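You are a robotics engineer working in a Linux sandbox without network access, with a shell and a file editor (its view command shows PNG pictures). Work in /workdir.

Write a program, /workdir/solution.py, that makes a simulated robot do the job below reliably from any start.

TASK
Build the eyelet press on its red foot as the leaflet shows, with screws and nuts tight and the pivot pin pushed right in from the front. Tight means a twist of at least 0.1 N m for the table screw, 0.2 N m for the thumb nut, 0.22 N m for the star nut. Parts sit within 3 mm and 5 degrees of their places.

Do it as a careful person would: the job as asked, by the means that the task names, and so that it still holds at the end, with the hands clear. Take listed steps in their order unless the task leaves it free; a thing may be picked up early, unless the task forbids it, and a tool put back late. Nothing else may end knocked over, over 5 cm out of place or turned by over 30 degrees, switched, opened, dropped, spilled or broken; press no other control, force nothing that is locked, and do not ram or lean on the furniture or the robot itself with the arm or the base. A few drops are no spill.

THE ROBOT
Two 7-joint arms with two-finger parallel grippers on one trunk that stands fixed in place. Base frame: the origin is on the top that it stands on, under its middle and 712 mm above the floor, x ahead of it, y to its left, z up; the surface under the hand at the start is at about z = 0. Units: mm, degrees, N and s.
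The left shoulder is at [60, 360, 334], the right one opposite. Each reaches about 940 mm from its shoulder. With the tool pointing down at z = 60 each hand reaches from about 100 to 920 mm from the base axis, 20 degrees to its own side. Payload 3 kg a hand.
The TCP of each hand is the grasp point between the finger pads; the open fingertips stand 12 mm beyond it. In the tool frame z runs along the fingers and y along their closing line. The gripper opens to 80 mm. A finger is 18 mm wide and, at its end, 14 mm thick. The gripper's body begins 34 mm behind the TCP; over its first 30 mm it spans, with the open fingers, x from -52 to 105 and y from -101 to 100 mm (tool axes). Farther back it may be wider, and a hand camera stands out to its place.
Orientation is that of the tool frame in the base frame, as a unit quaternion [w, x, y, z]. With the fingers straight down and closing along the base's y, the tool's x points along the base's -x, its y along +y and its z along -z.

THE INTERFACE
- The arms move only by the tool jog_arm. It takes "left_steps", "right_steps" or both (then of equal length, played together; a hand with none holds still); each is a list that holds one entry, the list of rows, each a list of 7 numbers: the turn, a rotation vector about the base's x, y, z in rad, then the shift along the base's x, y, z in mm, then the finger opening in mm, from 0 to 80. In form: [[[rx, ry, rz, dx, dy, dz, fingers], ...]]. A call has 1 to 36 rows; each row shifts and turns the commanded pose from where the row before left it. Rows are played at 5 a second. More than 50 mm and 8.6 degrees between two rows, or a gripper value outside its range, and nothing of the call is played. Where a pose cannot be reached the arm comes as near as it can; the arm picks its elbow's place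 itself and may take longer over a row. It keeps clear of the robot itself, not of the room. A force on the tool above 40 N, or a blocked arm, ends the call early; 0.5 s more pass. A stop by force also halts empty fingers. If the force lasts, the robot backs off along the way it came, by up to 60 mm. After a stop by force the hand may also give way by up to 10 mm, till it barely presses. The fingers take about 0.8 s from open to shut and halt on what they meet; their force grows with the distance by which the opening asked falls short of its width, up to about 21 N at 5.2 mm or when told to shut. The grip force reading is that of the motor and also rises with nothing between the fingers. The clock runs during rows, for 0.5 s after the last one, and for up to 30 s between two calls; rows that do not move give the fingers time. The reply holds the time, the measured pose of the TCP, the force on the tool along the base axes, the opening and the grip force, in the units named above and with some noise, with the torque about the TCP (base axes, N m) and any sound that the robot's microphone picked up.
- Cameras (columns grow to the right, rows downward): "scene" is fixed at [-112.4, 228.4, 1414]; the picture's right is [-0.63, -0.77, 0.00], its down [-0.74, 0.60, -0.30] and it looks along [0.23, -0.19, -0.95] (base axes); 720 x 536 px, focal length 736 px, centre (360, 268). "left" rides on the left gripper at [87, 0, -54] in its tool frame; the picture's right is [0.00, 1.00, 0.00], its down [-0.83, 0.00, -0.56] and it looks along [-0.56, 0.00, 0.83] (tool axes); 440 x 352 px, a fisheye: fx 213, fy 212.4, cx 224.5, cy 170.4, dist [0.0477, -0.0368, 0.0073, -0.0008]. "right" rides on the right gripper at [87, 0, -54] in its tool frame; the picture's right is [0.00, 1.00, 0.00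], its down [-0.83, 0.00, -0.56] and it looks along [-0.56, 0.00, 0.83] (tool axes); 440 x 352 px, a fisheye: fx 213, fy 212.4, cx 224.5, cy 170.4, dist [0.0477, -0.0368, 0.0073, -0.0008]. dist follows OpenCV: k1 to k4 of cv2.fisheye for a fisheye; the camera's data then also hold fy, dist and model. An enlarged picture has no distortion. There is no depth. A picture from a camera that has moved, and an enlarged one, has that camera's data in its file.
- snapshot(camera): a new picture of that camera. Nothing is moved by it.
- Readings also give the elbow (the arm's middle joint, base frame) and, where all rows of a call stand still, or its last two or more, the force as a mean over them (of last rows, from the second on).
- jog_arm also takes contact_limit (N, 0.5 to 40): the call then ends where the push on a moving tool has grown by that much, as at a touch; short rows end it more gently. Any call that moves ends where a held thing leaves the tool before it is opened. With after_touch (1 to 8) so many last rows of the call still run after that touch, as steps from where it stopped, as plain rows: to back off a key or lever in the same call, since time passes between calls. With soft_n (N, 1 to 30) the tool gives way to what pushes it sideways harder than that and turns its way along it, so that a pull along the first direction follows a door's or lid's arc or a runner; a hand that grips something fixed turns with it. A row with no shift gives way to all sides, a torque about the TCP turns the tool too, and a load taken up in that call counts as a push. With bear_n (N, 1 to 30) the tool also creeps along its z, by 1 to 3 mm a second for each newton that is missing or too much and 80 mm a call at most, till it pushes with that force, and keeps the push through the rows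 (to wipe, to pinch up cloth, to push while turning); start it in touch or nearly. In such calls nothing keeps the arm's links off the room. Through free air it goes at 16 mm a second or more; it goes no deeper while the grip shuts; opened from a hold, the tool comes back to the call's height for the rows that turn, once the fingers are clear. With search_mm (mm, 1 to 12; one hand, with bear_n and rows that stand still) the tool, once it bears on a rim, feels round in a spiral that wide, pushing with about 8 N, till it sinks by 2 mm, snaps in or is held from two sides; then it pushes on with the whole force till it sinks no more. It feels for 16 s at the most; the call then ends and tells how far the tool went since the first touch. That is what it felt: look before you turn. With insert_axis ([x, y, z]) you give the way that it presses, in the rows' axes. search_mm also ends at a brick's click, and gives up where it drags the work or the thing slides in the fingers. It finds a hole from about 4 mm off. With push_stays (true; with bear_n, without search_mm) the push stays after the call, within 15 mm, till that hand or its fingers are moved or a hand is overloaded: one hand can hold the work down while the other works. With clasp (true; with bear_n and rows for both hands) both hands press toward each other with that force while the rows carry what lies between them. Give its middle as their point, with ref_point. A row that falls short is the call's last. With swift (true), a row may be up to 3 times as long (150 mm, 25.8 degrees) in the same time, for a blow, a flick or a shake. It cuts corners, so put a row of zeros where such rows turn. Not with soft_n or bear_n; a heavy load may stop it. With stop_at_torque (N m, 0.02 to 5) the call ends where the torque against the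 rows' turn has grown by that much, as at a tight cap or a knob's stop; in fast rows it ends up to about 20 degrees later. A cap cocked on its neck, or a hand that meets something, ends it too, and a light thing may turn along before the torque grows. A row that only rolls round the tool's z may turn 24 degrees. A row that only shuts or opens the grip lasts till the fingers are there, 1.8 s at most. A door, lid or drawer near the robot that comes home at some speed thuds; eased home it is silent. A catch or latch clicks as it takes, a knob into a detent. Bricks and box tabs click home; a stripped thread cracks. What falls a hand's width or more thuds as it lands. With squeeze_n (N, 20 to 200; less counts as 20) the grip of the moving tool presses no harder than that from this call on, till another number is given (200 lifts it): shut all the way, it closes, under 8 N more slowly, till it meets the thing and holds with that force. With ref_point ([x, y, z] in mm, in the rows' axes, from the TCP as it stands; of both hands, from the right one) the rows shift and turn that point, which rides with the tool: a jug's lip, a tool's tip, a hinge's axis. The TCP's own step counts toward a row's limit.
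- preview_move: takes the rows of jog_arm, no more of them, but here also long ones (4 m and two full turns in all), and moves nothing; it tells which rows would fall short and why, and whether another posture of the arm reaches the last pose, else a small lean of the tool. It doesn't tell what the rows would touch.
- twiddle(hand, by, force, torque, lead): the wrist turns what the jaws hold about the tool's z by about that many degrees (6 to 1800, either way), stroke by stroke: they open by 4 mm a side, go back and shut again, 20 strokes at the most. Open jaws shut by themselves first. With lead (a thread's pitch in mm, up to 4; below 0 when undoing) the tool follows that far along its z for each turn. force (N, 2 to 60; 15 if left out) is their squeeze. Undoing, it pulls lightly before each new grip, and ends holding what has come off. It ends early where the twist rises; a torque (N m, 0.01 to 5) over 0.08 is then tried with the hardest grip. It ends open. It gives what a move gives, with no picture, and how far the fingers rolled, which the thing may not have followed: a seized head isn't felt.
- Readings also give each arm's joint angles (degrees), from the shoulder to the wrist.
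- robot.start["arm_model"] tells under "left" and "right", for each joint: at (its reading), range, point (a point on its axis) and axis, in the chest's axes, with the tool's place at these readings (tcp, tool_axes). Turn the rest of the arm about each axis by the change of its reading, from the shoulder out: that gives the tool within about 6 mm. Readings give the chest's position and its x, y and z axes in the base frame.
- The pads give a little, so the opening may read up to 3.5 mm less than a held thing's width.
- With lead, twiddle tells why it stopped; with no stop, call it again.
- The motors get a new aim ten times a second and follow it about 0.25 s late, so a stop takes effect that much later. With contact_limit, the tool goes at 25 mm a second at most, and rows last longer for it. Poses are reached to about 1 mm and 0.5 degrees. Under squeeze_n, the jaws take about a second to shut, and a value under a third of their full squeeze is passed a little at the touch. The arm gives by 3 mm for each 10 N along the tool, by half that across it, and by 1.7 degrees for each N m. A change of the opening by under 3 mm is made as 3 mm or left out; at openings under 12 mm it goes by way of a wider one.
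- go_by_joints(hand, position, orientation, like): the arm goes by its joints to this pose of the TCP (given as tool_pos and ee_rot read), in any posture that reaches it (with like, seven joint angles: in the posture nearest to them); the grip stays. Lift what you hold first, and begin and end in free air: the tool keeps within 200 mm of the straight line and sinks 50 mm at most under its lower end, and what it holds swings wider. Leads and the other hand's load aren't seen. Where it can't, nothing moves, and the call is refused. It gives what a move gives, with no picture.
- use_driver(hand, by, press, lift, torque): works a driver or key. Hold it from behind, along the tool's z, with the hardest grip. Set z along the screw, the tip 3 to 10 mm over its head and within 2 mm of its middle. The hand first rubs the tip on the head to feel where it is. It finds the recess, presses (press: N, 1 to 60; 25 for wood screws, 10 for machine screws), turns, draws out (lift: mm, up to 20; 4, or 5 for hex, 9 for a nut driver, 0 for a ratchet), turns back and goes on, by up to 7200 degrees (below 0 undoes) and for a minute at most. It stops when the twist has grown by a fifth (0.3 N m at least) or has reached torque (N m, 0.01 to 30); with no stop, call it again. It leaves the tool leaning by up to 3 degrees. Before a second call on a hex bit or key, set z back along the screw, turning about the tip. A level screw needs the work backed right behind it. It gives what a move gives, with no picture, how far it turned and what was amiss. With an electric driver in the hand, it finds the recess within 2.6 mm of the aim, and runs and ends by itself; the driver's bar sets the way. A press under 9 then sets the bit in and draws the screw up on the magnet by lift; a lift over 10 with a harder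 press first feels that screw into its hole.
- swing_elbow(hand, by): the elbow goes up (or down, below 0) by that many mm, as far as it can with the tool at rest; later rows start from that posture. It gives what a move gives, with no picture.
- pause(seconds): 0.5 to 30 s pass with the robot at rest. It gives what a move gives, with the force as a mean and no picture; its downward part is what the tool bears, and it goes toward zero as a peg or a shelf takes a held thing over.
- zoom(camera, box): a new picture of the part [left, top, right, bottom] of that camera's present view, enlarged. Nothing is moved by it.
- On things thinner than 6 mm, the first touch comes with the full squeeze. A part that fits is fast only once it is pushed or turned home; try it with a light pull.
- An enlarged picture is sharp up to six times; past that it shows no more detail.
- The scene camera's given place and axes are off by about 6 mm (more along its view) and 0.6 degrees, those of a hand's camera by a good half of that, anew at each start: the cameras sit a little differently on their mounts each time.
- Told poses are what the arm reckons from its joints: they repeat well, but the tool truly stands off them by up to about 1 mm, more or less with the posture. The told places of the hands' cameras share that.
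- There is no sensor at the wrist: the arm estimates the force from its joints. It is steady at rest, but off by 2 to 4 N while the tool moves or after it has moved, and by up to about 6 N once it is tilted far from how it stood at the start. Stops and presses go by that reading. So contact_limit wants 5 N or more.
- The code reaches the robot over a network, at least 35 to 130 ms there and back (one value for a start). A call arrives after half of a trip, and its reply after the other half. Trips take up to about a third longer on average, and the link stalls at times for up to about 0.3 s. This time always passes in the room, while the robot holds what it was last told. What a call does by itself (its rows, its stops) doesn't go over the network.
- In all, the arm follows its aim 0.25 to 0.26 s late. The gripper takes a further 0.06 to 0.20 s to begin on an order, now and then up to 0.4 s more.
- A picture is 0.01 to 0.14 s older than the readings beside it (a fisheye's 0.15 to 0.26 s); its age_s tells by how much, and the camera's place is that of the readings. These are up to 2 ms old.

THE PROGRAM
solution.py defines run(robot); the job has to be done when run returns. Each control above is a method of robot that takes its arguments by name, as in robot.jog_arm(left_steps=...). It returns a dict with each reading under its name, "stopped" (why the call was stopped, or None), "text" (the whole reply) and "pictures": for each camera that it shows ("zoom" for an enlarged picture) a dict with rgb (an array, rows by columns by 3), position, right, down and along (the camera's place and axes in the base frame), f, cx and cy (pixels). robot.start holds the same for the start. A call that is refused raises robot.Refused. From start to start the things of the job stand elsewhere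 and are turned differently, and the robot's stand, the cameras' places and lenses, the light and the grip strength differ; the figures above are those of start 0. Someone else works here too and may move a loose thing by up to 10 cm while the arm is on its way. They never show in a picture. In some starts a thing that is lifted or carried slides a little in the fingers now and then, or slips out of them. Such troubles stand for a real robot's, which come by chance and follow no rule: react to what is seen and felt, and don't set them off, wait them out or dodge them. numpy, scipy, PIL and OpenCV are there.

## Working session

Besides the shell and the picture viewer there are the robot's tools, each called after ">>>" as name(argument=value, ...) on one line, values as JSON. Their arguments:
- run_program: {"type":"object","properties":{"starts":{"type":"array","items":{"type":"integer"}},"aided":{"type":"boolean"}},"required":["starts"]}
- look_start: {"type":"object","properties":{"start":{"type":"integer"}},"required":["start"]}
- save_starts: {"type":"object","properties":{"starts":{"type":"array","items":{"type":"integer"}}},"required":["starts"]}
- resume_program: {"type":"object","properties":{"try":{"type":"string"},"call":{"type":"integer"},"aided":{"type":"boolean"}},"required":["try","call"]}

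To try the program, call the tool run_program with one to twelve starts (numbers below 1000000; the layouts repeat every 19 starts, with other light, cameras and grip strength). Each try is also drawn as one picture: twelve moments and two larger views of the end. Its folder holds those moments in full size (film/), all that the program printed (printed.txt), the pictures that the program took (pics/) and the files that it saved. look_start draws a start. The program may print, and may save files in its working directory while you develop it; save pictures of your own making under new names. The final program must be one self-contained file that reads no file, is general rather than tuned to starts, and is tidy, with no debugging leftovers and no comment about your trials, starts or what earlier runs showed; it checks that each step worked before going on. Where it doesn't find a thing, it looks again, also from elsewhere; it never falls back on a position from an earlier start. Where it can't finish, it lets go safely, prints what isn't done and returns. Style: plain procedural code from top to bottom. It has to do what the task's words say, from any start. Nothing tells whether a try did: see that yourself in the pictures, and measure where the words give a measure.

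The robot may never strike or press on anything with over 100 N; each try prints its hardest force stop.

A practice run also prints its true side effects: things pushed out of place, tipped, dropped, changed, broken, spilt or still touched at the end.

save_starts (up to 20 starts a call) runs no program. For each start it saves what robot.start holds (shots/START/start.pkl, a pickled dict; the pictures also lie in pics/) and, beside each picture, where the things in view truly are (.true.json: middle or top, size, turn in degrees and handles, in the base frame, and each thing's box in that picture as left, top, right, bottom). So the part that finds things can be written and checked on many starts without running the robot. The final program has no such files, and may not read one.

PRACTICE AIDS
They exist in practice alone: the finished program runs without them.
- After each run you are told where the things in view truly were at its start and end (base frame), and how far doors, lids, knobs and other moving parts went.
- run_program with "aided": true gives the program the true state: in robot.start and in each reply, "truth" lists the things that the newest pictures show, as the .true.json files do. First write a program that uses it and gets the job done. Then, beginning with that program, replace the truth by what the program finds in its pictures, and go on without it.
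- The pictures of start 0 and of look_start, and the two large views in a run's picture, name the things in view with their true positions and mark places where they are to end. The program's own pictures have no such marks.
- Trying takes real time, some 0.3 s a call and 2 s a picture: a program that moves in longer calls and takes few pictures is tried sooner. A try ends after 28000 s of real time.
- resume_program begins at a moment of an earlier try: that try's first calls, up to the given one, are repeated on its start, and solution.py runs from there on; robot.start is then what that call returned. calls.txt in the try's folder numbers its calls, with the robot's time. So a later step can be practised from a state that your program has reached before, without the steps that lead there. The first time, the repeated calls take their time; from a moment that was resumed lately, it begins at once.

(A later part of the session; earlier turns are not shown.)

```bash
cd /workdir && cat dev/job.py
```

```text
# For each thread: its pitch, the degrees that a stroke may have, the height of the fingertips, and that of the part when it is down.
THREADS = dict(screw=(1., (240, 120, 70), 29, 10), thumb=(1., (70, 45), 40.5, 30), star=(1.25, (120, 70), 118, 110))
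# For each nut: the degrees of a last stroke, and the sum of five strokes' twists (N m) that shows that it takes the fingers' whole grip.
NUTS = dict(thumb=(40, .6), star=(60, 1.2))
NUT_TWIST = .55
# Parts that are let go this far above their seats.
RELEASE = dict(tube=16, thumb=6, star=7.8)
# How far before their seats parts may meet a second rim that has to be felt round.
RIMS = dict(tube=[81.7], arm=[21.7], ram=[53.5])
# Parts that sit loose in their seats till another one is in.
SECURED_BY = dict(table='screw2', spring='ram', lever='pin')
# How far the things that others sit on may seem off their noted poses: sideways, in height, in tilt and in yaw.
GIVE = dict(foot=(1, .1, .01, .3), arm=(1, 1, .8, .8))
# Moves from the seat that the hand needs room for.
MOVES = dict(tube=[frame((0, 0, 13))], thumb=[frame((0, 0, 4.5))], star=[frame((0, 0, 3))], pin=[frame((0, -41, 0)), LEVEL])


def aim(hand, name, turn, way):
    """Lines the held part up just before its seat; gives the tool's pose with the part seated."""
    base, _, entry = SEATS[name]
    for _ in range(3):
        views = pictures(hand, seat_of(name)[:3, 3] - way * entry, 50) + check_hold(hand)
        see_hold(hand, views, (.7, .3, .1, .3, .3, .3))
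        seen = settle(base, state['things'][base], views + regard(hand, base, state['things'][base]), GIVE[base])[0]
        target = seen @ SEATS[name][1] @ turn @ inv(state['held'][hand][1])
        ready = frame(-way * (entry + 4)) @ target
        done = alike(tool(hand), ready, 2.5, 1)
        line_up(hand, ready)
        if done:
            break
    return target


def wiggle(hand, way, radius):
    """Presses the held part along the way while it circles and turns to and fro a little."""
    angles = np.arange(12) * np.pi / 5
    path = radius * np.c_[np.outer(.013 * np.sin(2 * angles), way), spin(unit(np.cross(way, (1, 2, 3))), way, angles)]
    jog(hand, [STILL] * 3 + list(np.diff([STILL, *path, STILL], axis=0)), bear_n=10, insert_axis=way.tolist())


def push_home(hand, name, target, way):
    """Moves the part along the way till the tool is at the target; on a rim it feels for the opening. Tells if it got there."""
    def left():
        return (target - tool(hand))[:3, 3] @ way
    release, rims, radii = RELEASE.get(name, 0), [SEATS[name][2], *RIMS.get(name, [])], [2., 1.4, .7]
    while True:
        advance(hand, way, max(0, left() - release + (0 if name == 'tube' else 3)))
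        if left() < release + 2 or not radii or slipped_out(hand):
            return left() < release + 2 and not slipped_out(hand)
        log('   stuck, left %.1f' % left())
        met = [rim for rim in rims if -2.5 < left() - rim < 3.5]
        if met:
            rims.remove(met[0])
            jog(hand, [STILL] * 5, bear_n=10, search_mm=4, insert_axis=way.tolist())
        else:
            wiggle(hand, way, radii.pop())
        log('   pushed, left %.1f' % left())


def stroke(hand, start, degrees, opening, **options):
    """Grips, turns (slowly, if up to a torque), opens and goes back. Gives the degrees turned and the twist that was felt."""
    count = int(np.ceil(degrees / (5 if options else 20)))
    jog(hand, [[*STILL, 0]])
    stopped = jog(hand, [[0, 0, -np.radians(degrees) / count, 0, 0, 0]] * count + [STILL] * 2, **options)
    turned, twist = (yaw_of(start @ FLIP) - yaw_of(tool(hand) @ FLIP) + 60) % 360 - 60, read(hand, 'ft_torque')[2]
    jog(hand, [[*STILL, opening], STILL, STILL])
    twist = NUT_TWIST if 'torque' in (stopped or '') else twist - read(hand, 'ft_torque')[2]
    log('   stroke %.0f %.2f' % (turned, twist))
    count = int(np.ceil(max(turned, 1) / 20))
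    jog(hand, [[0, 0, np.radians(turned) / count, 0, 0, 0]] * count + [STILL])
    return turned, twist


def height_over(hand, name, seat, guess):
    """How far above its seat the camera sees a part, or the guess if it doesn't see it well."""
    pose = raised(seat, guess)
    pose, score, _ = settle(name, pose, regard(hand, name, pose), (.5, .5, 3, .01, .01, 30 * (name == 'star') + .01), about=pose)
    return (pose - seat)[2, 3] if score > .25 else guess


def come_to_turn(name, seat):
    """Takes a hand down round a screw or nut, to where its strokes begin; gives the plan and the seat as that hand sees it."""
    _, strokes, tips, down = THREADS[kind(name)]
    grip, width = frame((0, 0, tips + 12 - down)) @ FLIP, GRIPS[kind(name)][-1][3]
    places = [(0, seat @ frame(yaw=yaw)) for yaw in range(0, 360, 5)]

    def plan_for(things, limit=45.):
        best = None
        for (more, degrees), hand in product(zip((0, 10, 20), strokes), HANDS):
            moves = [frame(yaw=-turn) for turn in np.linspace(0, degrees, 2 + degrees // 20)]
            plan = reach(hand, name, places, grip, width - 3, scenes_for(hand, without(things, name)), moves, limit=limit - more)
            if plan:
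                best, limit = dict(plan, degrees=degrees), plan['cost'] + more
        return best
    plan = plan_for(state['things'])
    for _ in range(2):
        plan = plan or make_room(name, [], 55, plan_for) and plan_for(state['things'])
    plan = plan or plan_for(state['things'], np.inf)
    if not plan:
        raise Trouble(f'no way to turn the {name}')
    log(short(plan), plan['degrees'])
    hand = plan['hand']
    set_fingers(hand, plan['width'] + PLAY)
    go_to_top(plan)
    go_in(plan, plan['bend'])
    shift = seen_shift(hand, 'foot', seat[:3, 3])
    start = shift @ plan['place'] @ grip
    line_up(hand, raised(start, 18), .4)
    if advance(hand, -UP, 18 if name in NUTS else 22, 6, 1):
        start = raised(start, (tool(hand) - start)[2, 3] + 1.5)
    if abs(start[2, 3] - tips - 12) > 3.5:
        raise Trouble(f'the fingers met something at the {name}')
    return dict(plan, start=start), shift @ seat


def run_down(name):
    """Turns a part down its thread with the fingers, stroke by stroke: a screw nearly all the way, a nut till it is tight."""
    pitch, _, _, down = THREADS[kind(name)]
    home = raised(seat_of(name), down - SEATS[name][1][2, 3])
    plan, seat = come_to_turn(name, home)
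    hand, twists, done = plan['hand'], [], False
    due = seen = (state['things'][name] - home)[2, 3]
    while not done and due > -3:
        start = raised(plan['start'], 0 if name in NUTS else max(0, min(due, seen) - 2))
        line_up(hand, start, .6)
        if name in NUTS and min(due, seen) < .8:
            turned, twist = stroke(hand, start, NUTS[name][0], plan['width'] + PLAY, stop_at_torque=NUT_TWIST)
        else:
            degrees = np.clip((max(due, seen - .7) - .3) * 360 / pitch, 45, plan['degrees'])
            turned, twist = stroke(hand, start, degrees, plan['width'] + PLAY)
        twists.append(twist)
        due, seen = np.array([due, seen]) - pitch * max(turned, 15) / 360
        if len(twists) % 4 == 0 or due < .4:
            seen = height_over(hand, name, seat, max(seen, 0))
        log('   height %.1f %.1f' % (due, seen))
        done = seen < 1.2 and (due < 0 and sum(twists[-5:]) > NUTS[name][1] if name in NUTS else due < .4)
        state['things'][name] = raised(home, 0 if done else max(due, seen, 0))
    withdraw(plan, name)
    if not done:
        raise Trouble(f'the {name} did not go down its thread')


def rests_at(name):
    """The pose of a part that has just been put in."""
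    return raised(seat_of(name), RELEASE[name] if name in NUTS else 0)


def seen_at(name, place, views):
    pose, score, sight = settle(name, place, views, (1.5, 2, 2, 2))
    return sight > .1 and score > (.32 if name == 'spring' else .25) and alike(pose, place, 6, 6)


def check_seat(name, views):
    """Notes the part as built in if these views, or closer ones, show it in its place."""
    place = state['things'][name]
    if not (views and seen_at(name, place, views)):
        views = close_views(name, place)
        if not seen_at(name, place, views):
            forget(name)
            raise Trouble(f'the {name} is not in its seat')
    state['placed'].append(name)


def mount(name):
    """Fetches a part and puts it in its seat."""
    for _, place in equals(name, rests_at(name)):
        if name in state['things'] and alike(state['things'][name], place, 2.5, 9):
            state['things'][name] = place
            return check_seat(name, [])
    entry, moves = SEATS[name][2], MOVES.get(name, [LEVEL])
    way = seat_of(name)[:3, 1] if name == 'pin' else -UP
    rise, goals = 25 if name == 'pin' else max(25, entry + 6) - moves[0][2, 3], equals(name, seat_of(name))
    suits = upright if name in NUTS else firm
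    if holder(name) and not suits(inv(state['held'][holder(name)][1])):
        raise NoWay(f'the {name} cannot be put in as it is held')
    hand = holder(name) or fetch(name, goals, moves, rise, suits)
    mark('held ' + name)
    plan = bring(hand, goals, moves, rise)
    careful(hand, frame(-way * (entry + 5)) @ plan['place'] @ inv(state['held'][hand][1]), 2)
    turn = inv(seat_of(name)) @ plan['place']
    target = aim(hand, name, turn, way)
    if not push_home(hand, name, target, way):
        glide(hand, frame(-way * (entry + 5 + (tool(hand) - target)[:3, 3] @ way)) @ tool(hand), 5, contact_limit=25)
        raise Trouble(f'the {name} did not go home')
    if name == 'pin':
        advance(hand, way, 5, 16)
    log('left', (target - tool(hand))[:3, 3] @ way)
    let_go(hand)
    state['things'][name] = rests_at(name) @ turn
    check_seat(name, withdraw(plan, name))


def clear_ground(name):
    """Moves the parts away that would be hard to take once this one is built in."""
    later = list(SEATS)[list(SEATS).index(name) + 1:]
    for other in later:
        future = {**state['things'], name: seat_of(name)}
        if other in future and not in_holder(other):
            near = cKDTree(points_of({name: future[name]})[:, :2]).query(future[other][:2, 3])[0] < 150
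            if near and not plan_aside(other, future, 30):
                set_aside(other, 55)


STEPS = [(take_stock, 'parts'), (mount, 'table'), (mount, 'screw1'), (mount, 'screw2'), (run_down, 'screw2'), (run_down, 'screw1'),
         (drive, 'screw1'), (drive, 'screw2'), (put_back, 'driver'), (mount, 'anvil'), (mount, 'guide'),
         (mount, 'thumb'), (run_down, 'thumb'), (mount, 'tube'), (clear_ground, 'arm'), (mount, 'arm'), (mount, 'spring'), (mount, 'collar'),
         (mount, 'ram'), (mount, 'star'), (run_down, 'star'), (mount, 'lever'), (mount, 'pin')]


def back_off(hand):
    """Takes the hand back into free air the way it came, and notes if a thing has slipped out of it."""
    plan = state['plans'].pop(hand, None)
    if slipped_out(hand):
        name, hold = state['held'].pop(hand)
        state['trail'][name].insert(0, frame(ball_of(name, tool(hand) @ hold)[:3] * [1, 1, 0]) @ grounded(name, LEVEL))
        state['tried'] = None
    if plan:
        if tool(hand)[2, 3] < plan['bend'][2, 3]:
            glide(hand, raised(tool(hand), (plan['bend'] - tool(hand))[2, 3]), 5, contact_limit=20)
        for pose in [*plan['corners'], plan['top']]:
            if pose[2, 3] > tool(hand)[2, 3] - 10:
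                glide(hand, frame((pose - tool(hand))[:3, 3]) @ tool(hand), 5, 2, contact_limit=20)
    if hand not in state['held']:
        set_fingers(hand, max(state['opening'][hand], 30.))


def empty_hands():
    for hand, (name, _) in list(state['held'].items()):
        if name == 'driver':
            put_back(name)
        else:
            put_aside(hand)


def recover(trouble, tries):
    """After a step that went wrong: hands clear, a thing that is still held put down if need be, and a new look round."""
    for hand in HANDS:
        back_off(hand)
    if isinstance(trouble, Blocked) and state['tried']:
        state['failed'].append(state['tried'])
    state['tried'] = None
    for part, securing in SECURED_BY.items():
        if part in state['placed'] and securing not in state['placed']:
            state['placed'].remove(part)
            state['done'].remove(STEPS.index((mount, part)))
    if tries % 2 == 0 or isinstance(trouble, NoWay):
        empty_hands()
    if state['done'] and not state['held']:
        refresh()


def steps_left():
    return [index for index in range(len(STEPS)) if index not in state['done']]


def work():
    """Takes the steps in their order; one that goes wrong is tried again, but not for ever."""
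    tries, trouble, index = [0] * len(STEPS), None, 0
    while steps_left() and max(tries) < 9:
        try:
            if trouble:
                recover(trouble, tries[index])
            trouble, index = None, steps_left()[0]
            action, name = STEPS[index]
            action(name)
            state['done'].add(index)
            mark(action.__name__ + ' ' + name)
        except (Trouble, state['robot'].Refused) as caught:
            trouble = caught
            tries[index] += 1
            print(f'{STEPS[index][1]}: {trouble}')
            log('TROUBLE', STEPS[index][0].__name__, STEPS[index][1], trouble)
            mark('trouble')


def run(robot):
    begin(robot)
    work()
    for action, *hand in [(back_off, 'left'), (back_off, 'right'), (empty_hands,), (park, 'left'), (park, 'right')]:
        try:
            action(*hand)
        except (Trouble, robot.Refused) as trouble:
            print(f'while clearing up: {trouble}')
    for index in steps_left():
        print('not done:', STEPS[index][0].__name__.replace('_', ' '), STEPS[index][1])
```

```bash
cd /workdir && cat dev/handle.py
```

```text
BACKED_OFF = frame((0, 0, -90))


def confirm(name, views, spread=(3, .2, .01, 2)):
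    """Sets a thing's pose by the views if they bear it out. Gives None if it isn't in sight."""
    if not views:
        return None
    pose, score, sight = settle(name, state['things'][name], views, spread)
    if score > .25 and sight > .1:
        state['things'][name] = pose
        return True
    return False if sight > .3 else None


def seen_shift(hand, base, point):
    """How the hand's camera sees a standing thing shifted from its noted pose, near a point on it."""
    pose = state['things'][base]
    return settle(base, pose, pictures(hand, point, 50) + regard(hand, base, pose), (1, .1, .01, .3))[0] @ inv(pose)


def go_to_top(plan):
    hand, other = plan['hand'], OTHER[plan['hand']]
    state['tried'] = hand, plan['place'] @ plan['grip']
    if np.abs(plan['wait'] - read(other, 'joint angles')).max() > 10:
        try:
            travel(other, plan['wait'])
        except Trouble:
            park(hand)
            travel(other, plan['wait'])
    travel(hand, plan['joints'])
    state['plans'][hand] = plan
    careful(hand, plan['top'], 2)


def careful(hand, target, rest=0, limit=10):
    """Moves the tool along a straight line on which it should meet nothing."""
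    for _ in range(2):
        stopped = glide(hand, target, 5, rest, contact_limit=limit)
        if stopped:
            raise Blocked(f'the {hand} hand was stopped: {stopped}')
        if alike(tool(hand), target, 4, 3):
            return
    raise Blocked(f'the {hand} hand fell short')


def go_in(plan, bend):
    for pose in [*plan['corners'], bend]:
        careful(plan['hand'], pose, 2)


def go_out(plan):
    for pose in [*plan['corners'], plan['top']]:
        careful(plan['hand'], pose, 2, 15)


def advance(hand, way, distance, limit=7, step=2):
    """Moves the tool along a direction till it touches, by that distance at the most."""
    count = int(np.ceil(max(distance, 1) / step))
    return jog(hand, [[0, 0, 0, *way * distance / count]] * count + [STILL], contact_limit=limit)


def holder(name):
    return next((hand for hand, (held, _) in state['held'].items() if held == name), None)


def fit_hold(hand, views, spread):
    """How the thing sits in the fingers, as the views show it, and the score. The spread's z is the way down."""
    name, hold = state['held'][hand]
    pose = tool(hand)
    plumb = pose @ frame(tilt=np.degrees(np.arctan2(-pose[2, 0], -pose[2, 2])))
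    seen, score, sight = settle(name, pose @ hold, views, spread, about=plumb)
    return inv(pose) @ seen, score * (sight > .15)


def see_hold(hand, views, spread=(1, .4, .1, .3, .5, .5)):
    state['held'][hand] = state['held'][hand][0], fit_hold(hand, views, spread)[0]


def slipped_out(hand):
    return hand in state['held'] and abs(read(hand, 'width') - state['width'][hand]) > 5


def check_hold(hand, more=()):
    """Makes sure that the thing is still held, and sees whether it has slid."""
    name, hold = state['held'][hand]
    if slipped_out(hand):
        raise Trouble(f'the {name} has left the fingers')
    views = regard(hand, name, tool(hand) @ hold) + list(more)
    slid, score = fit_hold(hand, views, (.7, .3, 6, .3, 2.5, .3))
    if not alike(slid, hold, 1.2, 2) and score > fit_hold(hand, views, (.5, .3, .2, .3, .5, .3))[1] + .06:
        log('SLID', name, pp(slid @ inv(hold)))
        state['held'][hand] = name, slid
    return views


def meeting(name, grips):
    """A pose in the air at which both hands can have these grips on the thing, and their postures just before it."""
    around, (left, right), options = surroundings(state['things'], np.zeros((0, 4)), 100.), map(grips.get, HANDS), []
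    across, squared = unit((right - left)[:3, 2]), np.eye(4)
    ahead = unit(np.cross(across, .01 * left[:3, 0] - (left + right)[:3, 2]))
    squared[:3, :3] = ahead, across, np.cross(ahead, across)
    for y, tilt, z, x, yaw, roll in product((0, -120, 120), (0, 40, -40, 90, -90), (330, 420, 250), (400, 330, 260), (0, 25, -25), (0, 20, -20)):
        pose = frame((x, y, z), yaw, 0, roll) @ frame(tilt=tilt) @ squared @ frame((left + right)[:3, 3] / -2)
        ways = {hand: pose @ grip @ np.array([BACKED_OFF, LEVEL]) for hand, grip in grips.items()}
        balls = {hand: np.concatenate(carry_balls(way, np.r_[hand_balls(60), [[0, 0, -200, 70]]])) for hand, way in ways.items()}
        every = np.concatenate([load_balls(name, pose), *balls.values()])
        if min(room_gaps(every, around), ball_gaps(every, STAND)) > 30:
            costs, postures = zip(*[posture_for(hand, ways[hand], dict(around, others=np.r_[around['others'], balls[OTHER[hand]]]))
                                    for hand in HANDS])
            options.append((sum(costs), pose, dict(zip(HANDS, postures))))
            if min(map(first, options)) < len(options) / 6:
                break
    cost, pose, postures = min(options, key=first, default=(np.inf, None, None))
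    if cost == np.inf:
        raise Trouble(f'no room to pass the {name} from hand to hand')
    log('meeting', cost, len(options), *postures.values())
    return pose, postures


def hand_over(giver, grip, width):
    """Passes the held thing to the other hand, which takes it with the given grip."""
    taker, name, own = OTHER[giver], state['held'][giver][0], inv(state['held'][giver][1])
    pose, postures = meeting(name, {giver: own, taker: grip})
    set_fingers(taker, width + PLAY)
    park(taker)
    for hand in (giver, taker):
        travel(hand, postures[hand])
    careful(giver, pose @ own, 2)
    see_hold(giver, check_hold(giver, regard(taker, name, pose)), (1.5, .5, 1.5, 1, 2, 1))
    target = tool(giver) @ state['held'][giver][1] @ grip
    try:
        careful(taker, target @ frame((0, 0, -40)))
        line_up(taker, target @ frame((0, 0, -40)), .5)
        careful(taker, target, 2)
        set_fingers(taker, 0)
        if abs(read(taker, 'width') + 1 - width) > 5:
            raise Trouble(f'the second hand missed the {name}')
    except Trouble:
        set_fingers(taker, width + PLAY)
        careful(taker, target @ BACKED_OFF, 2)
        raise
    state['held'][taker], state['width'][taker] = (name, inv(grip)), float(read(taker, 'width'))
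    del state['held'][giver]
    set_fingers(giver, state['width'][giver] + 1 + PLAY)
    careful(giver, tool(giver) @ BACKED_OFF, 2, 15)
    see_hold(taker, check_hold(taker, regard(giver, name, pose)), (1, .5, 1, 1, 2, 1))
    park(giver)


def come_over(name, plan):
    """Takes the hand to just above the thing, looking at it on the way; gives how far it is from where it was noted."""
    hand, before = plan['hand'], state['things'][name]
    go_to_top(plan)
    views = regard(hand, name, before)
    verdicts = [confirm(name, views)]
    if False not in verdicts:
        go_in(plan, state['things'][name] @ inv(before) @ plan['bend'])
        close = regard(hand, name, state['things'][name])
        verdicts.append(confirm(name, close))
    if False in verdicts or True not in verdicts:
        doubt(name)
        raise Trouble(f'the {name} is not where it was')
    if name in LYING:
        confirm(name, views + close, (1.5, 2, 1, 1))
    shift = state['things'][name] @ inv(before)
    line_up(hand, shift @ plan['bend'], .6)
    return shift


def take(name, plan):
    """Picks the thing up and lifts it to where the arm can travel."""
    hand = plan['hand']
    set_fingers(hand, plan['width'] + PLAY)
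    shift = come_over(name, plan)
    target = shift @ plan['place'] @ plan['grip']
    advance(hand, -UP, tool(hand)[2, 3] - target[2, 3])
    if not alike(tool(hand), target, 2.5, 2):
        doubt(name)
        raise Blocked(f'the fingers met something at the {name}')
    set_fingers(hand, 0)
    if read(hand, 'width') < 2.5 or abs(read(hand, 'width') + 1 - plan['width']) > 3.5 and not plan['anyhow']:
        set_fingers(hand, plan['width'] + PLAY)
        doubt(name)
        raise Blocked(f'the fingers missed the {name}')
    off = inv(tool(hand)) @ target
    state['held'][hand] = name, frame(off[:3, 3] * [1, 0, 1], tilt=np.degrees(off[0, 2])) @ inv(plan['grip'])
    state['width'][hand] = float(read(hand, 'width'))
    state['homes'].setdefault(name, state['things'][name])
    forget(name)
    see_hold(hand, regard(hand, name, all_things()[name]))
    careful(hand, shift @ plan['bend'], limit=25)
    go_out(plan)
    if 'then' in plan:
        hand_over(hand, *plan['then'])


def bring(hand, goals, moves=(LEVEL,), rise=25.):
    """Carries the held thing to the given height over one of the goals; gives the plan."""
    name, hold = state['held'][hand]
    plan = reach(hand, name, goals, inv(hold), state['width'][hand], scenes_for(hand, state['things']), moves, rise, spare=2)
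    if not plan:
        raise NoWay(f'no way to set the {name} down as it is held')
    go_to_top(plan)
    check_hold(hand)
    go_in(plan, plan['bend'] @ hold @ inv(state['held'][hand][1]))
    return plan


def let_go(hand):
    name, hold = state['held'].pop(hand)
    state['things'][name] = tool(hand) @ hold
    set_fingers(hand, min(80., state['width'][hand] + 1 + PLAY))


def withdraw(plan, name):
    """Takes the open hand away and gives its pictures of the thing from the way."""
    hand = plan['hand']
    careful(hand, raised(tool(hand), plan['bend'][2, 3] - tool(hand)[2, 3]), 2, 15)
    views = regard(hand, name, state['things'][name])
    go_out(plan)
    return views + regard(hand, name, state['things'][name])


def set_down(hand, goals):
    """Stands the held thing on the top, at one of the goals."""
    plan, name = bring(hand, goals), state['held'][hand][0]
    advance(hand, -UP, (tool(hand) @ state['held'][hand][1] - plan['place'])[2, 3] + 3, 6)
    let_go(hand)
    state['things'][name][2, 3] = plan['place'][2, 3]
    if confirm(name, withdraw(plan, name)) is False:
        forget(name)
        raise Trouble(f'the {name} did not stay where it was put')


def in_holder(name):
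    """Whether the part still sits in its own holder in the tray."""
    return name in TRAY_PLACES and name not in state['trail']


def plan_aside(name, things, limit, serves=bool):
    """A way to lift the thing to a free place that serves, or None. One that has been lost may also be moved just as it lies."""
    for anyhow in () if in_holder(name) else (False, True)[:1 + (name in state['trail'])]:
        goals = free_places(name, things, anyhow)
        for _ in range(5):
            plan = plan_move(name, things, goals, limit=limit, anyhow=anyhow)
            if not plan:
                break
            if serves({**things, name: plan['goal']}):
                return plan
            goals = [row for row in goals if not any(alike(row[1], pose, 1, 1) for _, pose in equals(name, plan['goal']))] or goals
    return None


def put_aside(hand, wanted=()):
    """Sets the held thing down where it is wanted or else at any free place, upright if it can be."""
    name = state['held'][hand][0]
    set_down(hand, [*wanted, *[(cost + 30 + 15 * lying, place) for lying in (False, True)
                               for cost, place in free_places(name, state['things'], lying)]])


def set_aside(name, limit, serves=bool):
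    """Gets the thing to where there is more room, if that can be done within the limit of cost."""
    plan = plan_aside(name, state['things'], limit, serves)
    if plan:
        take(name, plan)
        put_aside(holder(name), [(0, plan['goal'])])
        if plan['anyhow']:
            forget(name)
            search(name, [])
        if name not in state['things']:
            raise Trouble(f'the {name} has rolled away')
    return bool(plan)


def make_room(name, goals, limit, serves):
    """Sets aside a part that keeps the hands from this thing or from its goal, if there is one."""
    things = state['things']
    own = cKDTree(np.concatenate([points_of({name: pose}) for _, pose in [(0, things[name]), *goals[:1]]]))
    near = {other: own.query(points_of({other: pose}))[0].min() for other, pose in without(things, name, *state['placed']).items()
            if other in SEATS and not in_holder(other)}
    for count in (1, 2):
        for one, *more in combinations(sorted((other for other in near if near[other] < 120), key=near.get)[:4], count):
            def freed(layout):
                return serves(without(layout, *more))
            if freed(without(things, one)) and set_aside(one, limit, freed):
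                return True
    return False


def fetch(name, goals, moves=(LEVEL,), rise=25., suits=None):
    """Takes the thing so that it can be set down at one of the goals; gives the hand. Easy ways come first."""
    if name not in state['things']:
        raise Trouble(f'the {name} is not to be found')
    for limit in (36, 55, 90):
        def plan_for(things):
            return plan_move(name, things, goals, moves, rise, suits, limit)

        def any_plan_for(things):
            return plan_for(things) or plan_aside(name, things, limit, plan_for)
        for _ in range(4):
            plan = plan_for(state['things'])
            if plan:
                take(name, plan)
                return holder(name)
            if not (set_aside(name, limit, plan_for) or limit > 36 and make_room(name, goals, limit, any_plan_for)):
                break
    doubt(name)
    raise Trouble(f'no way to take the {name}')
```

```bash
cd /workdir && cat dev/grasp.py
```

```text
ANY_WAY, FOUR_WAYS, TWO_WAYS, CROSSWAYS = range(0, 360, 15), (0, 90, 180, 270), (0, 180), (90, 270)
# The turns about z that leave a thing the same.
SAME = dict(table=TWO_WAYS, tube=FOUR_WAYS, star=range(0, 360, 60),
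            **dict.fromkeys(('screw', 'anvil', 'thumb', 'spring', 'collar', 'ram'), ANY_WAY))
# Where a thing is gripped: x, height of the fingertips, yaws, width, drawback.
GRIPS = dict(table=[(0, 1.5, (0,), 54, 0), (18, 1.5, TWO_WAYS, 54, 9)], screw=[(0, 15, (0,), 11, 0), (0, 17, (0,), 11, 6)],
             anvil=[(0, 21.5, (0,), 20, 0)], thumb=[(0, 6.5, (0,), 25.8, 0)], tube=[(0, 46, (0,), 32, 0)],
             guide=[(0, 1.5, TWO_WAYS, 48, 0), (-8, 1.5, TWO_WAYS, 48, 1), (0, 1.5, CROSSWAYS, 36, 2), (8, 1.5, TWO_WAYS, 48, 4)],
             arm=[(50, 58, (180,), 25.4, 0), (50, 58, (0,), 25.4, 3), (100, 6, TWO_WAYS, 34, 14), (10, 6, TWO_WAYS, 34, 16)],
             spring=[(0, 10, (0,), 22.6, 0), (0, 15, (0,), 22.6, 3)], collar=[(0, 1.2, (0,), 32, 0)], ram=[(0, 80, (0,), 22, 0)],
             star=[(0, 6, (0,), 33, 0), (0, 6, (30,), 38, 3)], pin=[(-13, -10, (0,), 19, 0), (-13, -7.5, (0,), 19, 2)],
             lever=[(-60, -6, (0,), 11.8, 2), (-60, -6, (180,), 11.8, 0), (-36, -6, TWO_WAYS, 11.8, 4),
                    (-100, -6, TWO_WAYS, 17.6, 12), (-2, 1, TWO_WAYS, 11.8, 12)],
             driver=[(-42, -11, TWO_WAYS, 33, 0), (-17, -11, TWO_WAYS, 27, 3), (-65, -11, TWO_WAYS, 34, 6)])
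# Where a thing that has fallen over is pinched: point, closing direction, width.
PINCHES = dict(screw=[((0, 0, 2), LEFT, 5.9)], anvil=[((0, 0, 7), LEFT, 9.8)], spring=[((0, 0, 1), LEFT, 22.6)],
               tube=[((0, 0, 15), LEFT, 32)], ram=[((0, 0, 45), LEFT, 11.8), ((0, 0, 10), LEFT, 11.8)],
               thumb=[((0, 0, 4), LEFT, 25.8)], star=[((0, 0, 4), LEFT, 33), ((0, 0, 4), AHEAD, 38)],
               guide=[*[(point, LEFT, 48) for point in ((0, 0, 3), (16, 0, 4), (-16, 0, 4))],
                      *[((0, y, 4), AHEAD, 36) for y in (21, -21)]],
               lever=[((x, 0, 0), UP, width) for x, width in ((-90, 17.6), (-30, 14), (0, 24))],
               arm=[((x, 0, 10.8), UP, 21.6) for x in (82, 100)], pin=[((0, 22, 0), AHEAD, 8)])
BEFORE_CAMERA = (45, 0, -20)
# The hand's tilts and their drawbacks. At the flattest one the fingers only just reach the middle of a thing.
FLATTEST = 50
TILTS = {0: 0, 15: 4, -15: 5, 30: 8, -30: 10, 45: 14, -45: 18, 8: 20, -8: 20, FLATTEST: 20}


def usable(name, grips):
    """Those of the grips in which the open hand is clear of the thing; the best first."""
    return sorted((row for row in grips if box_gap(row[1], row[2] + PLAY, model_of(name)['skin']) > 1.5), key=first)


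def grips_of(name):
    """Rows of drawback, the tool's pose in the thing's frame, and width; the best first."""
    rows = []
    for x, tips, yaws, width, drawback in GRIPS[kind(name)]:
        for tilt, cost in TILTS.items():
            height = tips + 12 * np.cos(np.radians(tilt)) + 10 * abs(np.sin(np.radians(tilt)))
            poses = [frame((x, 0, height), yaw) @ frame((6 * (tilt == FLATTEST), 0, 0), 0, tilt) @ FLIP
                     for yaw in (TWO_WAYS if name == 'pin' else yaws)]
            rows += [(drawback + cost, frame(yaw=90 * (name == 'pin')) @ pose, width) for pose in poses]
    return usable(name, rows)


def upright(grip):
    return grip[2, 2] < -.995


def firm(grip):
    return grip[2, 2] < -np.cos(np.radians(FLATTEST - 2))


def fallen(pose):
    return pose[2, 2] < .9


def pinches_of(name, pose, spots):
    """Like grips_of, for a thing that lies in this pose and is pinched at one of these spots."""
    rows, floor = [], max(0, lowest(name, pose))
    for (point, closing, width), side, (tilt, cost) in product(spots, (1, -1), TILTS.items()):
        grip, across = pose @ frame(point), side * pose[:3, :3] @ closing
        if abs(across[2]) < .4:
            down = unit(across * across[2] - UP)
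            grip[:3, :3] = np.c_[np.cross(across, down), across, down]
            grip = grip @ frame(tilt=tilt) @ frame((np.clip(tilt / 3, -5, 5), 0, -4))
            grip = raised(grip, max(0, floor + 1.2 - hand_heights(grip, width + PLAY)[0]))
            if carry(inv(grip) @ pose, point)[2] < 11.7:
                rows.append((cost, inv(pose) @ grip, width))
    return usable(name, rows)


def clutches_of(name, pose):
    """Pinches from any side. A thing may turn in them, so they only serve to get it into the open."""
    skin, middle, spots = points_of({name: pose}), ball_of(name, pose)[:3], list(PINCHES.get(kind(name), ()))
    for across in np.c_[disc(2, sides=18)[:9], np.zeros(9)]:
        extent = (skin - middle) @ across
        if np.ptp(extent) + PLAY < 80:
            spots.append((carry(inv(pose), middle + across * (extent.max() + extent.min()) / 2), across @ pose[:3, :3], np.ptp(extent)))
    return [(drawback + 12 + width / 6, grip, width) for drawback, grip, width in pinches_of(name, pose, spots)]


def equals(name, pose):
    """Rows of a cost and a pose in which the thing is as good as in this one."""
    return [(0, pose @ frame(yaw=yaw)) for yaw in SAME.get(kind(name), (0,))]


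def takeable(name, pose, width):
    """Like equals, with the poses into which the closing fingers would rock the lever."""
    rolls = (6, -6, 12, -12) if name == 'lever' and width < 15 else ()
    return equals(name, pose) + [(0, pose @ frame(roll=roll)) for roll in rolls]


def scenes_for(hand, things):
    """For each posture in which the other arm may wait: a cost, that posture, and the surroundings; the best first."""
    around, waits = surroundings(things, np.zeros((0, 4))), rests(OTHER[hand])
    there = np.abs(waits - read(OTHER[hand], 'joint angles')).max(1) < 10
    costs = np.where(there, 0, 8 if hand in state['held'] else 2 * (there.any() | (np.arange(len(waits)) > 0)))
    arms = [robot_balls(OTHER[hand], wait, hand_balls(80), ARM_MARGIN) for wait in waits]
    return [(costs[index], waits[index], dict(around, others=np.r_[around['others'], arms[index]])) for index in np.argsort(costs)]


def tightness(poses, opening, solids, spare):
    """The cost of how near the hand comes to things, and to the columns, in these poses."""
    gap = spare + min(hand_gap(pose, opening, solids) for pose in poses)
    if gap < 2:
        return np.inf
    near = [pose for pose in poses if ball_gaps(np.r_[pose[:3, 3], 0][None], BERTHS) < 170]
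    return (max(0, 11 - gap) / 3) ** 2 + 1.5 * (15 - min([15] + [hand_gap(raised(pose, 100), opening, BERTHS + [0, 0, 100, 0]) for pose in near]))


def ways_out(bend):
    """Rows of a cost, a sidestep and a direction in which the hand may leave from just above a grip; the best first."""
    slants = [-bend[:3, 2], *[unit(np.r_[side, height]) for height in (1.5, .4) for side in disc(2, sides=8)]]
    return [(0, LEVEL, UP), *[(3, LEVEL, slant) for slant in slants], *[(10, frame((*side, 0)), UP) for side in disc(100, sides=8)]]


def way_out(bend, sidestep, direction, opening, load, solids, around):
    """The cost of a way out, and the pose at its end, from which the arm can travel."""
    poses = np.array([frame(direction * way) @ sidestep @ bend for way in range(0, 300, 20)])
    balls = carry_balls(poses, np.r_[hand_balls(opening), load])
    free = np.minimum(room_gaps(balls, dict(around, floor=100.)), ball_gaps(balls, around['others']) - 20)
    last = np.minimum(free, 24).argmax()
    if free[last] < 16 or last > 0 and room_gaps(balls[int(sidestep is LEVEL):last + 1, -len(load):], around).min() < -3:
        return np.inf, None
    return tightness([(bend + poses[0]) / 2, *poses[:last + 1]], opening, solids, 0) + last / 10, poses[last]


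def reach(hand, name, places, grip, width, scenes, moves=(LEVEL,), rise=25., limit=np.inf, spare=0.):
    """The cheapest way to have the gripped thing at one of the places, moved from it by each of the moves."""
    around, best, options, opening = scenes[0][2], dict(cost=limit), [], width + PLAY
    solids = np.r_[np.c_[around['points'], np.zeros(len(around['points']))], STAND]
    solids = solids[np.linalg.norm((solids[:, :3] - places[0][1][:3, 3])[:, :2], axis=1) < 420]
    load = load_balls(name, inv(grip))
    for cost, place in places:
        poses = [place @ move @ grip for move in moves]
        if poses[0][2, 2] < -.55 and abs(poses[0][2, 1]) < .42 and len(inverse(hand, poses[0])):
            blind = np.linalg.norm(solids[:, :3] - carry(poses[0], BEFORE_CAMERA), axis=1).min(initial=99) < 18
            cost += 57 * abs(poses[0][2, 1]) + 3 * blind
            way = [*poses, *[raised(poses[0], height) for height in np.arange(rise, 5, -15)]]
            cost += tightness([raised(pose, spare / 2) for pose in way], opening, solids, spare)
            cost += 10 * sum(alike(poses[0], pose, 15, angle) for side, pose in state['failed'] if side == hand for angle in (25, 181))
            options.append((cost, place, poses))
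    for cost, place, poses in sorted(options, key=first):
        for more, wait, around in scenes:
            if cost + more + .5 > best['cost']:
                break
            least, bend = posture_for(hand, poses, around)[0], raised(poses[0], rise)
            for detour, sidestep, direction in ways_out(bend):
                if cost + more + least + detour > best['cost']:
                    break
                squeeze, top = way_out(bend, sidestep, direction, opening, load, solids, around)
                total, corner = cost + more + detour + squeeze, sidestep @ bend
                if total + least < best['cost']:
                    effort, joints = posture_for(hand, [*np.linspace(top, corner, 3), *poses], around)
                    if total + effort < best['cost']:
                        best = dict(cost=total + effort, hand=hand, place=place, grip=grip, width=width, bend=bend, top=top,
                                    corners=[] if sidestep is LEVEL else [corner], joints=joints, wait=wait)
    return best if 'hand' in best else None


def lift_for(name, things):
    """How far a thing has to go straight up before it is free of what it stands in."""
    if name in SEATS and SEATS[name][0] in state['placed'] + ['foot']:
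        offset = (things[name] - seat_of(name))[:3, 3]
        if np.linalg.norm(offset[:2]) < 10:
            return max(25, SEATS[name][2] + 6 - offset[2])
    return dict(ram=40, tube=18).get(name, 25)


def second_grip(name, own, grips, setting):
    """The plan for the first of the grips that has a setting and that the other hand can take while this one holds on."""
    for drawback, grip, width in grips:
        options = [spin @ grip for _, spin in equals(name, LEVEL)]
        gaps = [(hands_gap(own, (option, width)), option) for option in options if option[:3, 2] @ own[0][:3, 2] < .55]
        gaps = [(min(gap, 6) + 2 * option[:3, 0] @ own[0][:3, 2], option) for gap, option in gaps if gap > 2.5]
        plan = gaps and setting(grip, width, drawback + 8)
        if plan:
            return dict(plan, then=(max(gaps, key=first)[1], width))
    return None


def plan_move(name, things, goals, moves=(LEVEL,), rise=25., suits=None, limit=90., anyhow=False):
    """The cheapest way to take the thing so that it can be set down at one of the goals, or None.

    A thing that has fallen over may be passed to the other hand on the way.
    """
    scenes, best = {hand: scenes_for(hand, without(things, name)) for hand in HANDS}, None
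    usual = clutches_of(name, things[name]) if anyhow else [row for row in grips_of(name) if not suits or suits(row[1])]
    pinches = pinches_of(name, things[name], PINCHES.get(kind(name), ())) if fallen(things[name]) and not anyhow else []
    for (drawback, grip, width), hand in product(pinches + usual, HANDS):
        places = [(0, things[name])] if anyhow else takeable(name, things[name], width)
        taking = drawback + 2 < limit and reach(hand, name, places, grip, width, scenes[hand],
                                                rise=lift_for(name, things), limit=limit - drawback)

        def setting(grip, width, extra, hand=OTHER[hand]):
            spent = drawback + taking['cost'] + extra
            plan = spent + 1 < limit and (not suits or suits(grip)) and (
                reach(hand, name, goals, grip, width, scenes[hand], moves, rise, limit - spent) if goals else dict(cost=0, place=None))
            return plan and dict(taking, total=spent + plan['cost'], goal=plan['place'], anyhow=anyhow)
        plan = taking and (setting(grip, width, 0, hand) or pinches and second_grip(name, (grip, width), usual, setting))
        if plan:
            best, limit = plan, plan['total']
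    return best


def roominess(outlines, things):
    """For outlines on the top, from 70 down: how much room there is round each, and how well both hands reach it."""
    def away(points):
        return cKDTree(np.asarray(points)[:, :2]).query(outlines)[0].min(1)
    points = thinned(points_of(things), 8)
    ranges = np.array([away([SHOULDER[hand]]) for hand in HANDS])
    wants = [(away(points[points[:, 2] > 70]) - 110) * .5, (away(points_of({'foot': things['foot']})) - 80) * .5,
             (away([[0, 0]]) - 160) * .4, (ranges.min(0) - 280) * .4, (600 - ranges.max(0)) * .1]
    return np.minimum(away(points), 70) + np.minimum(wants, 0).sum(0)


def free_places(name, things, as_it_lay=False):
    """Rows of a cost and a pose on the top with room round it, for the thing upright or as it lay."""
    others, last, rows = without(things, name), things[name] if name in things else state['trail'][name][0], []
    spots = np.array([[x, y] for x in range(140, 520, 20) for y in range(-420, 421, 20)], float)
    resting = grounded(name, last) if as_it_lay else UPRIGHT[kind(name)][0][0]
    for yaw in range(0, 360, 45):
        outline = thinned(carry(frame(yaw=yaw) @ resting, model_of(name)['skin']) * [1, 1, 0], 15)
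        room = roominess(spots[:, None] + outline[:, :2], others)
        for _ in range(4):
            best = spots[room.argmax()]
            rows.append(((70 - room.max()) / 6, frame((*best, 0), yaw) @ resting))
            room[np.linalg.norm(spots - best, axis=1) < 90] = -np.inf
    return rows
```

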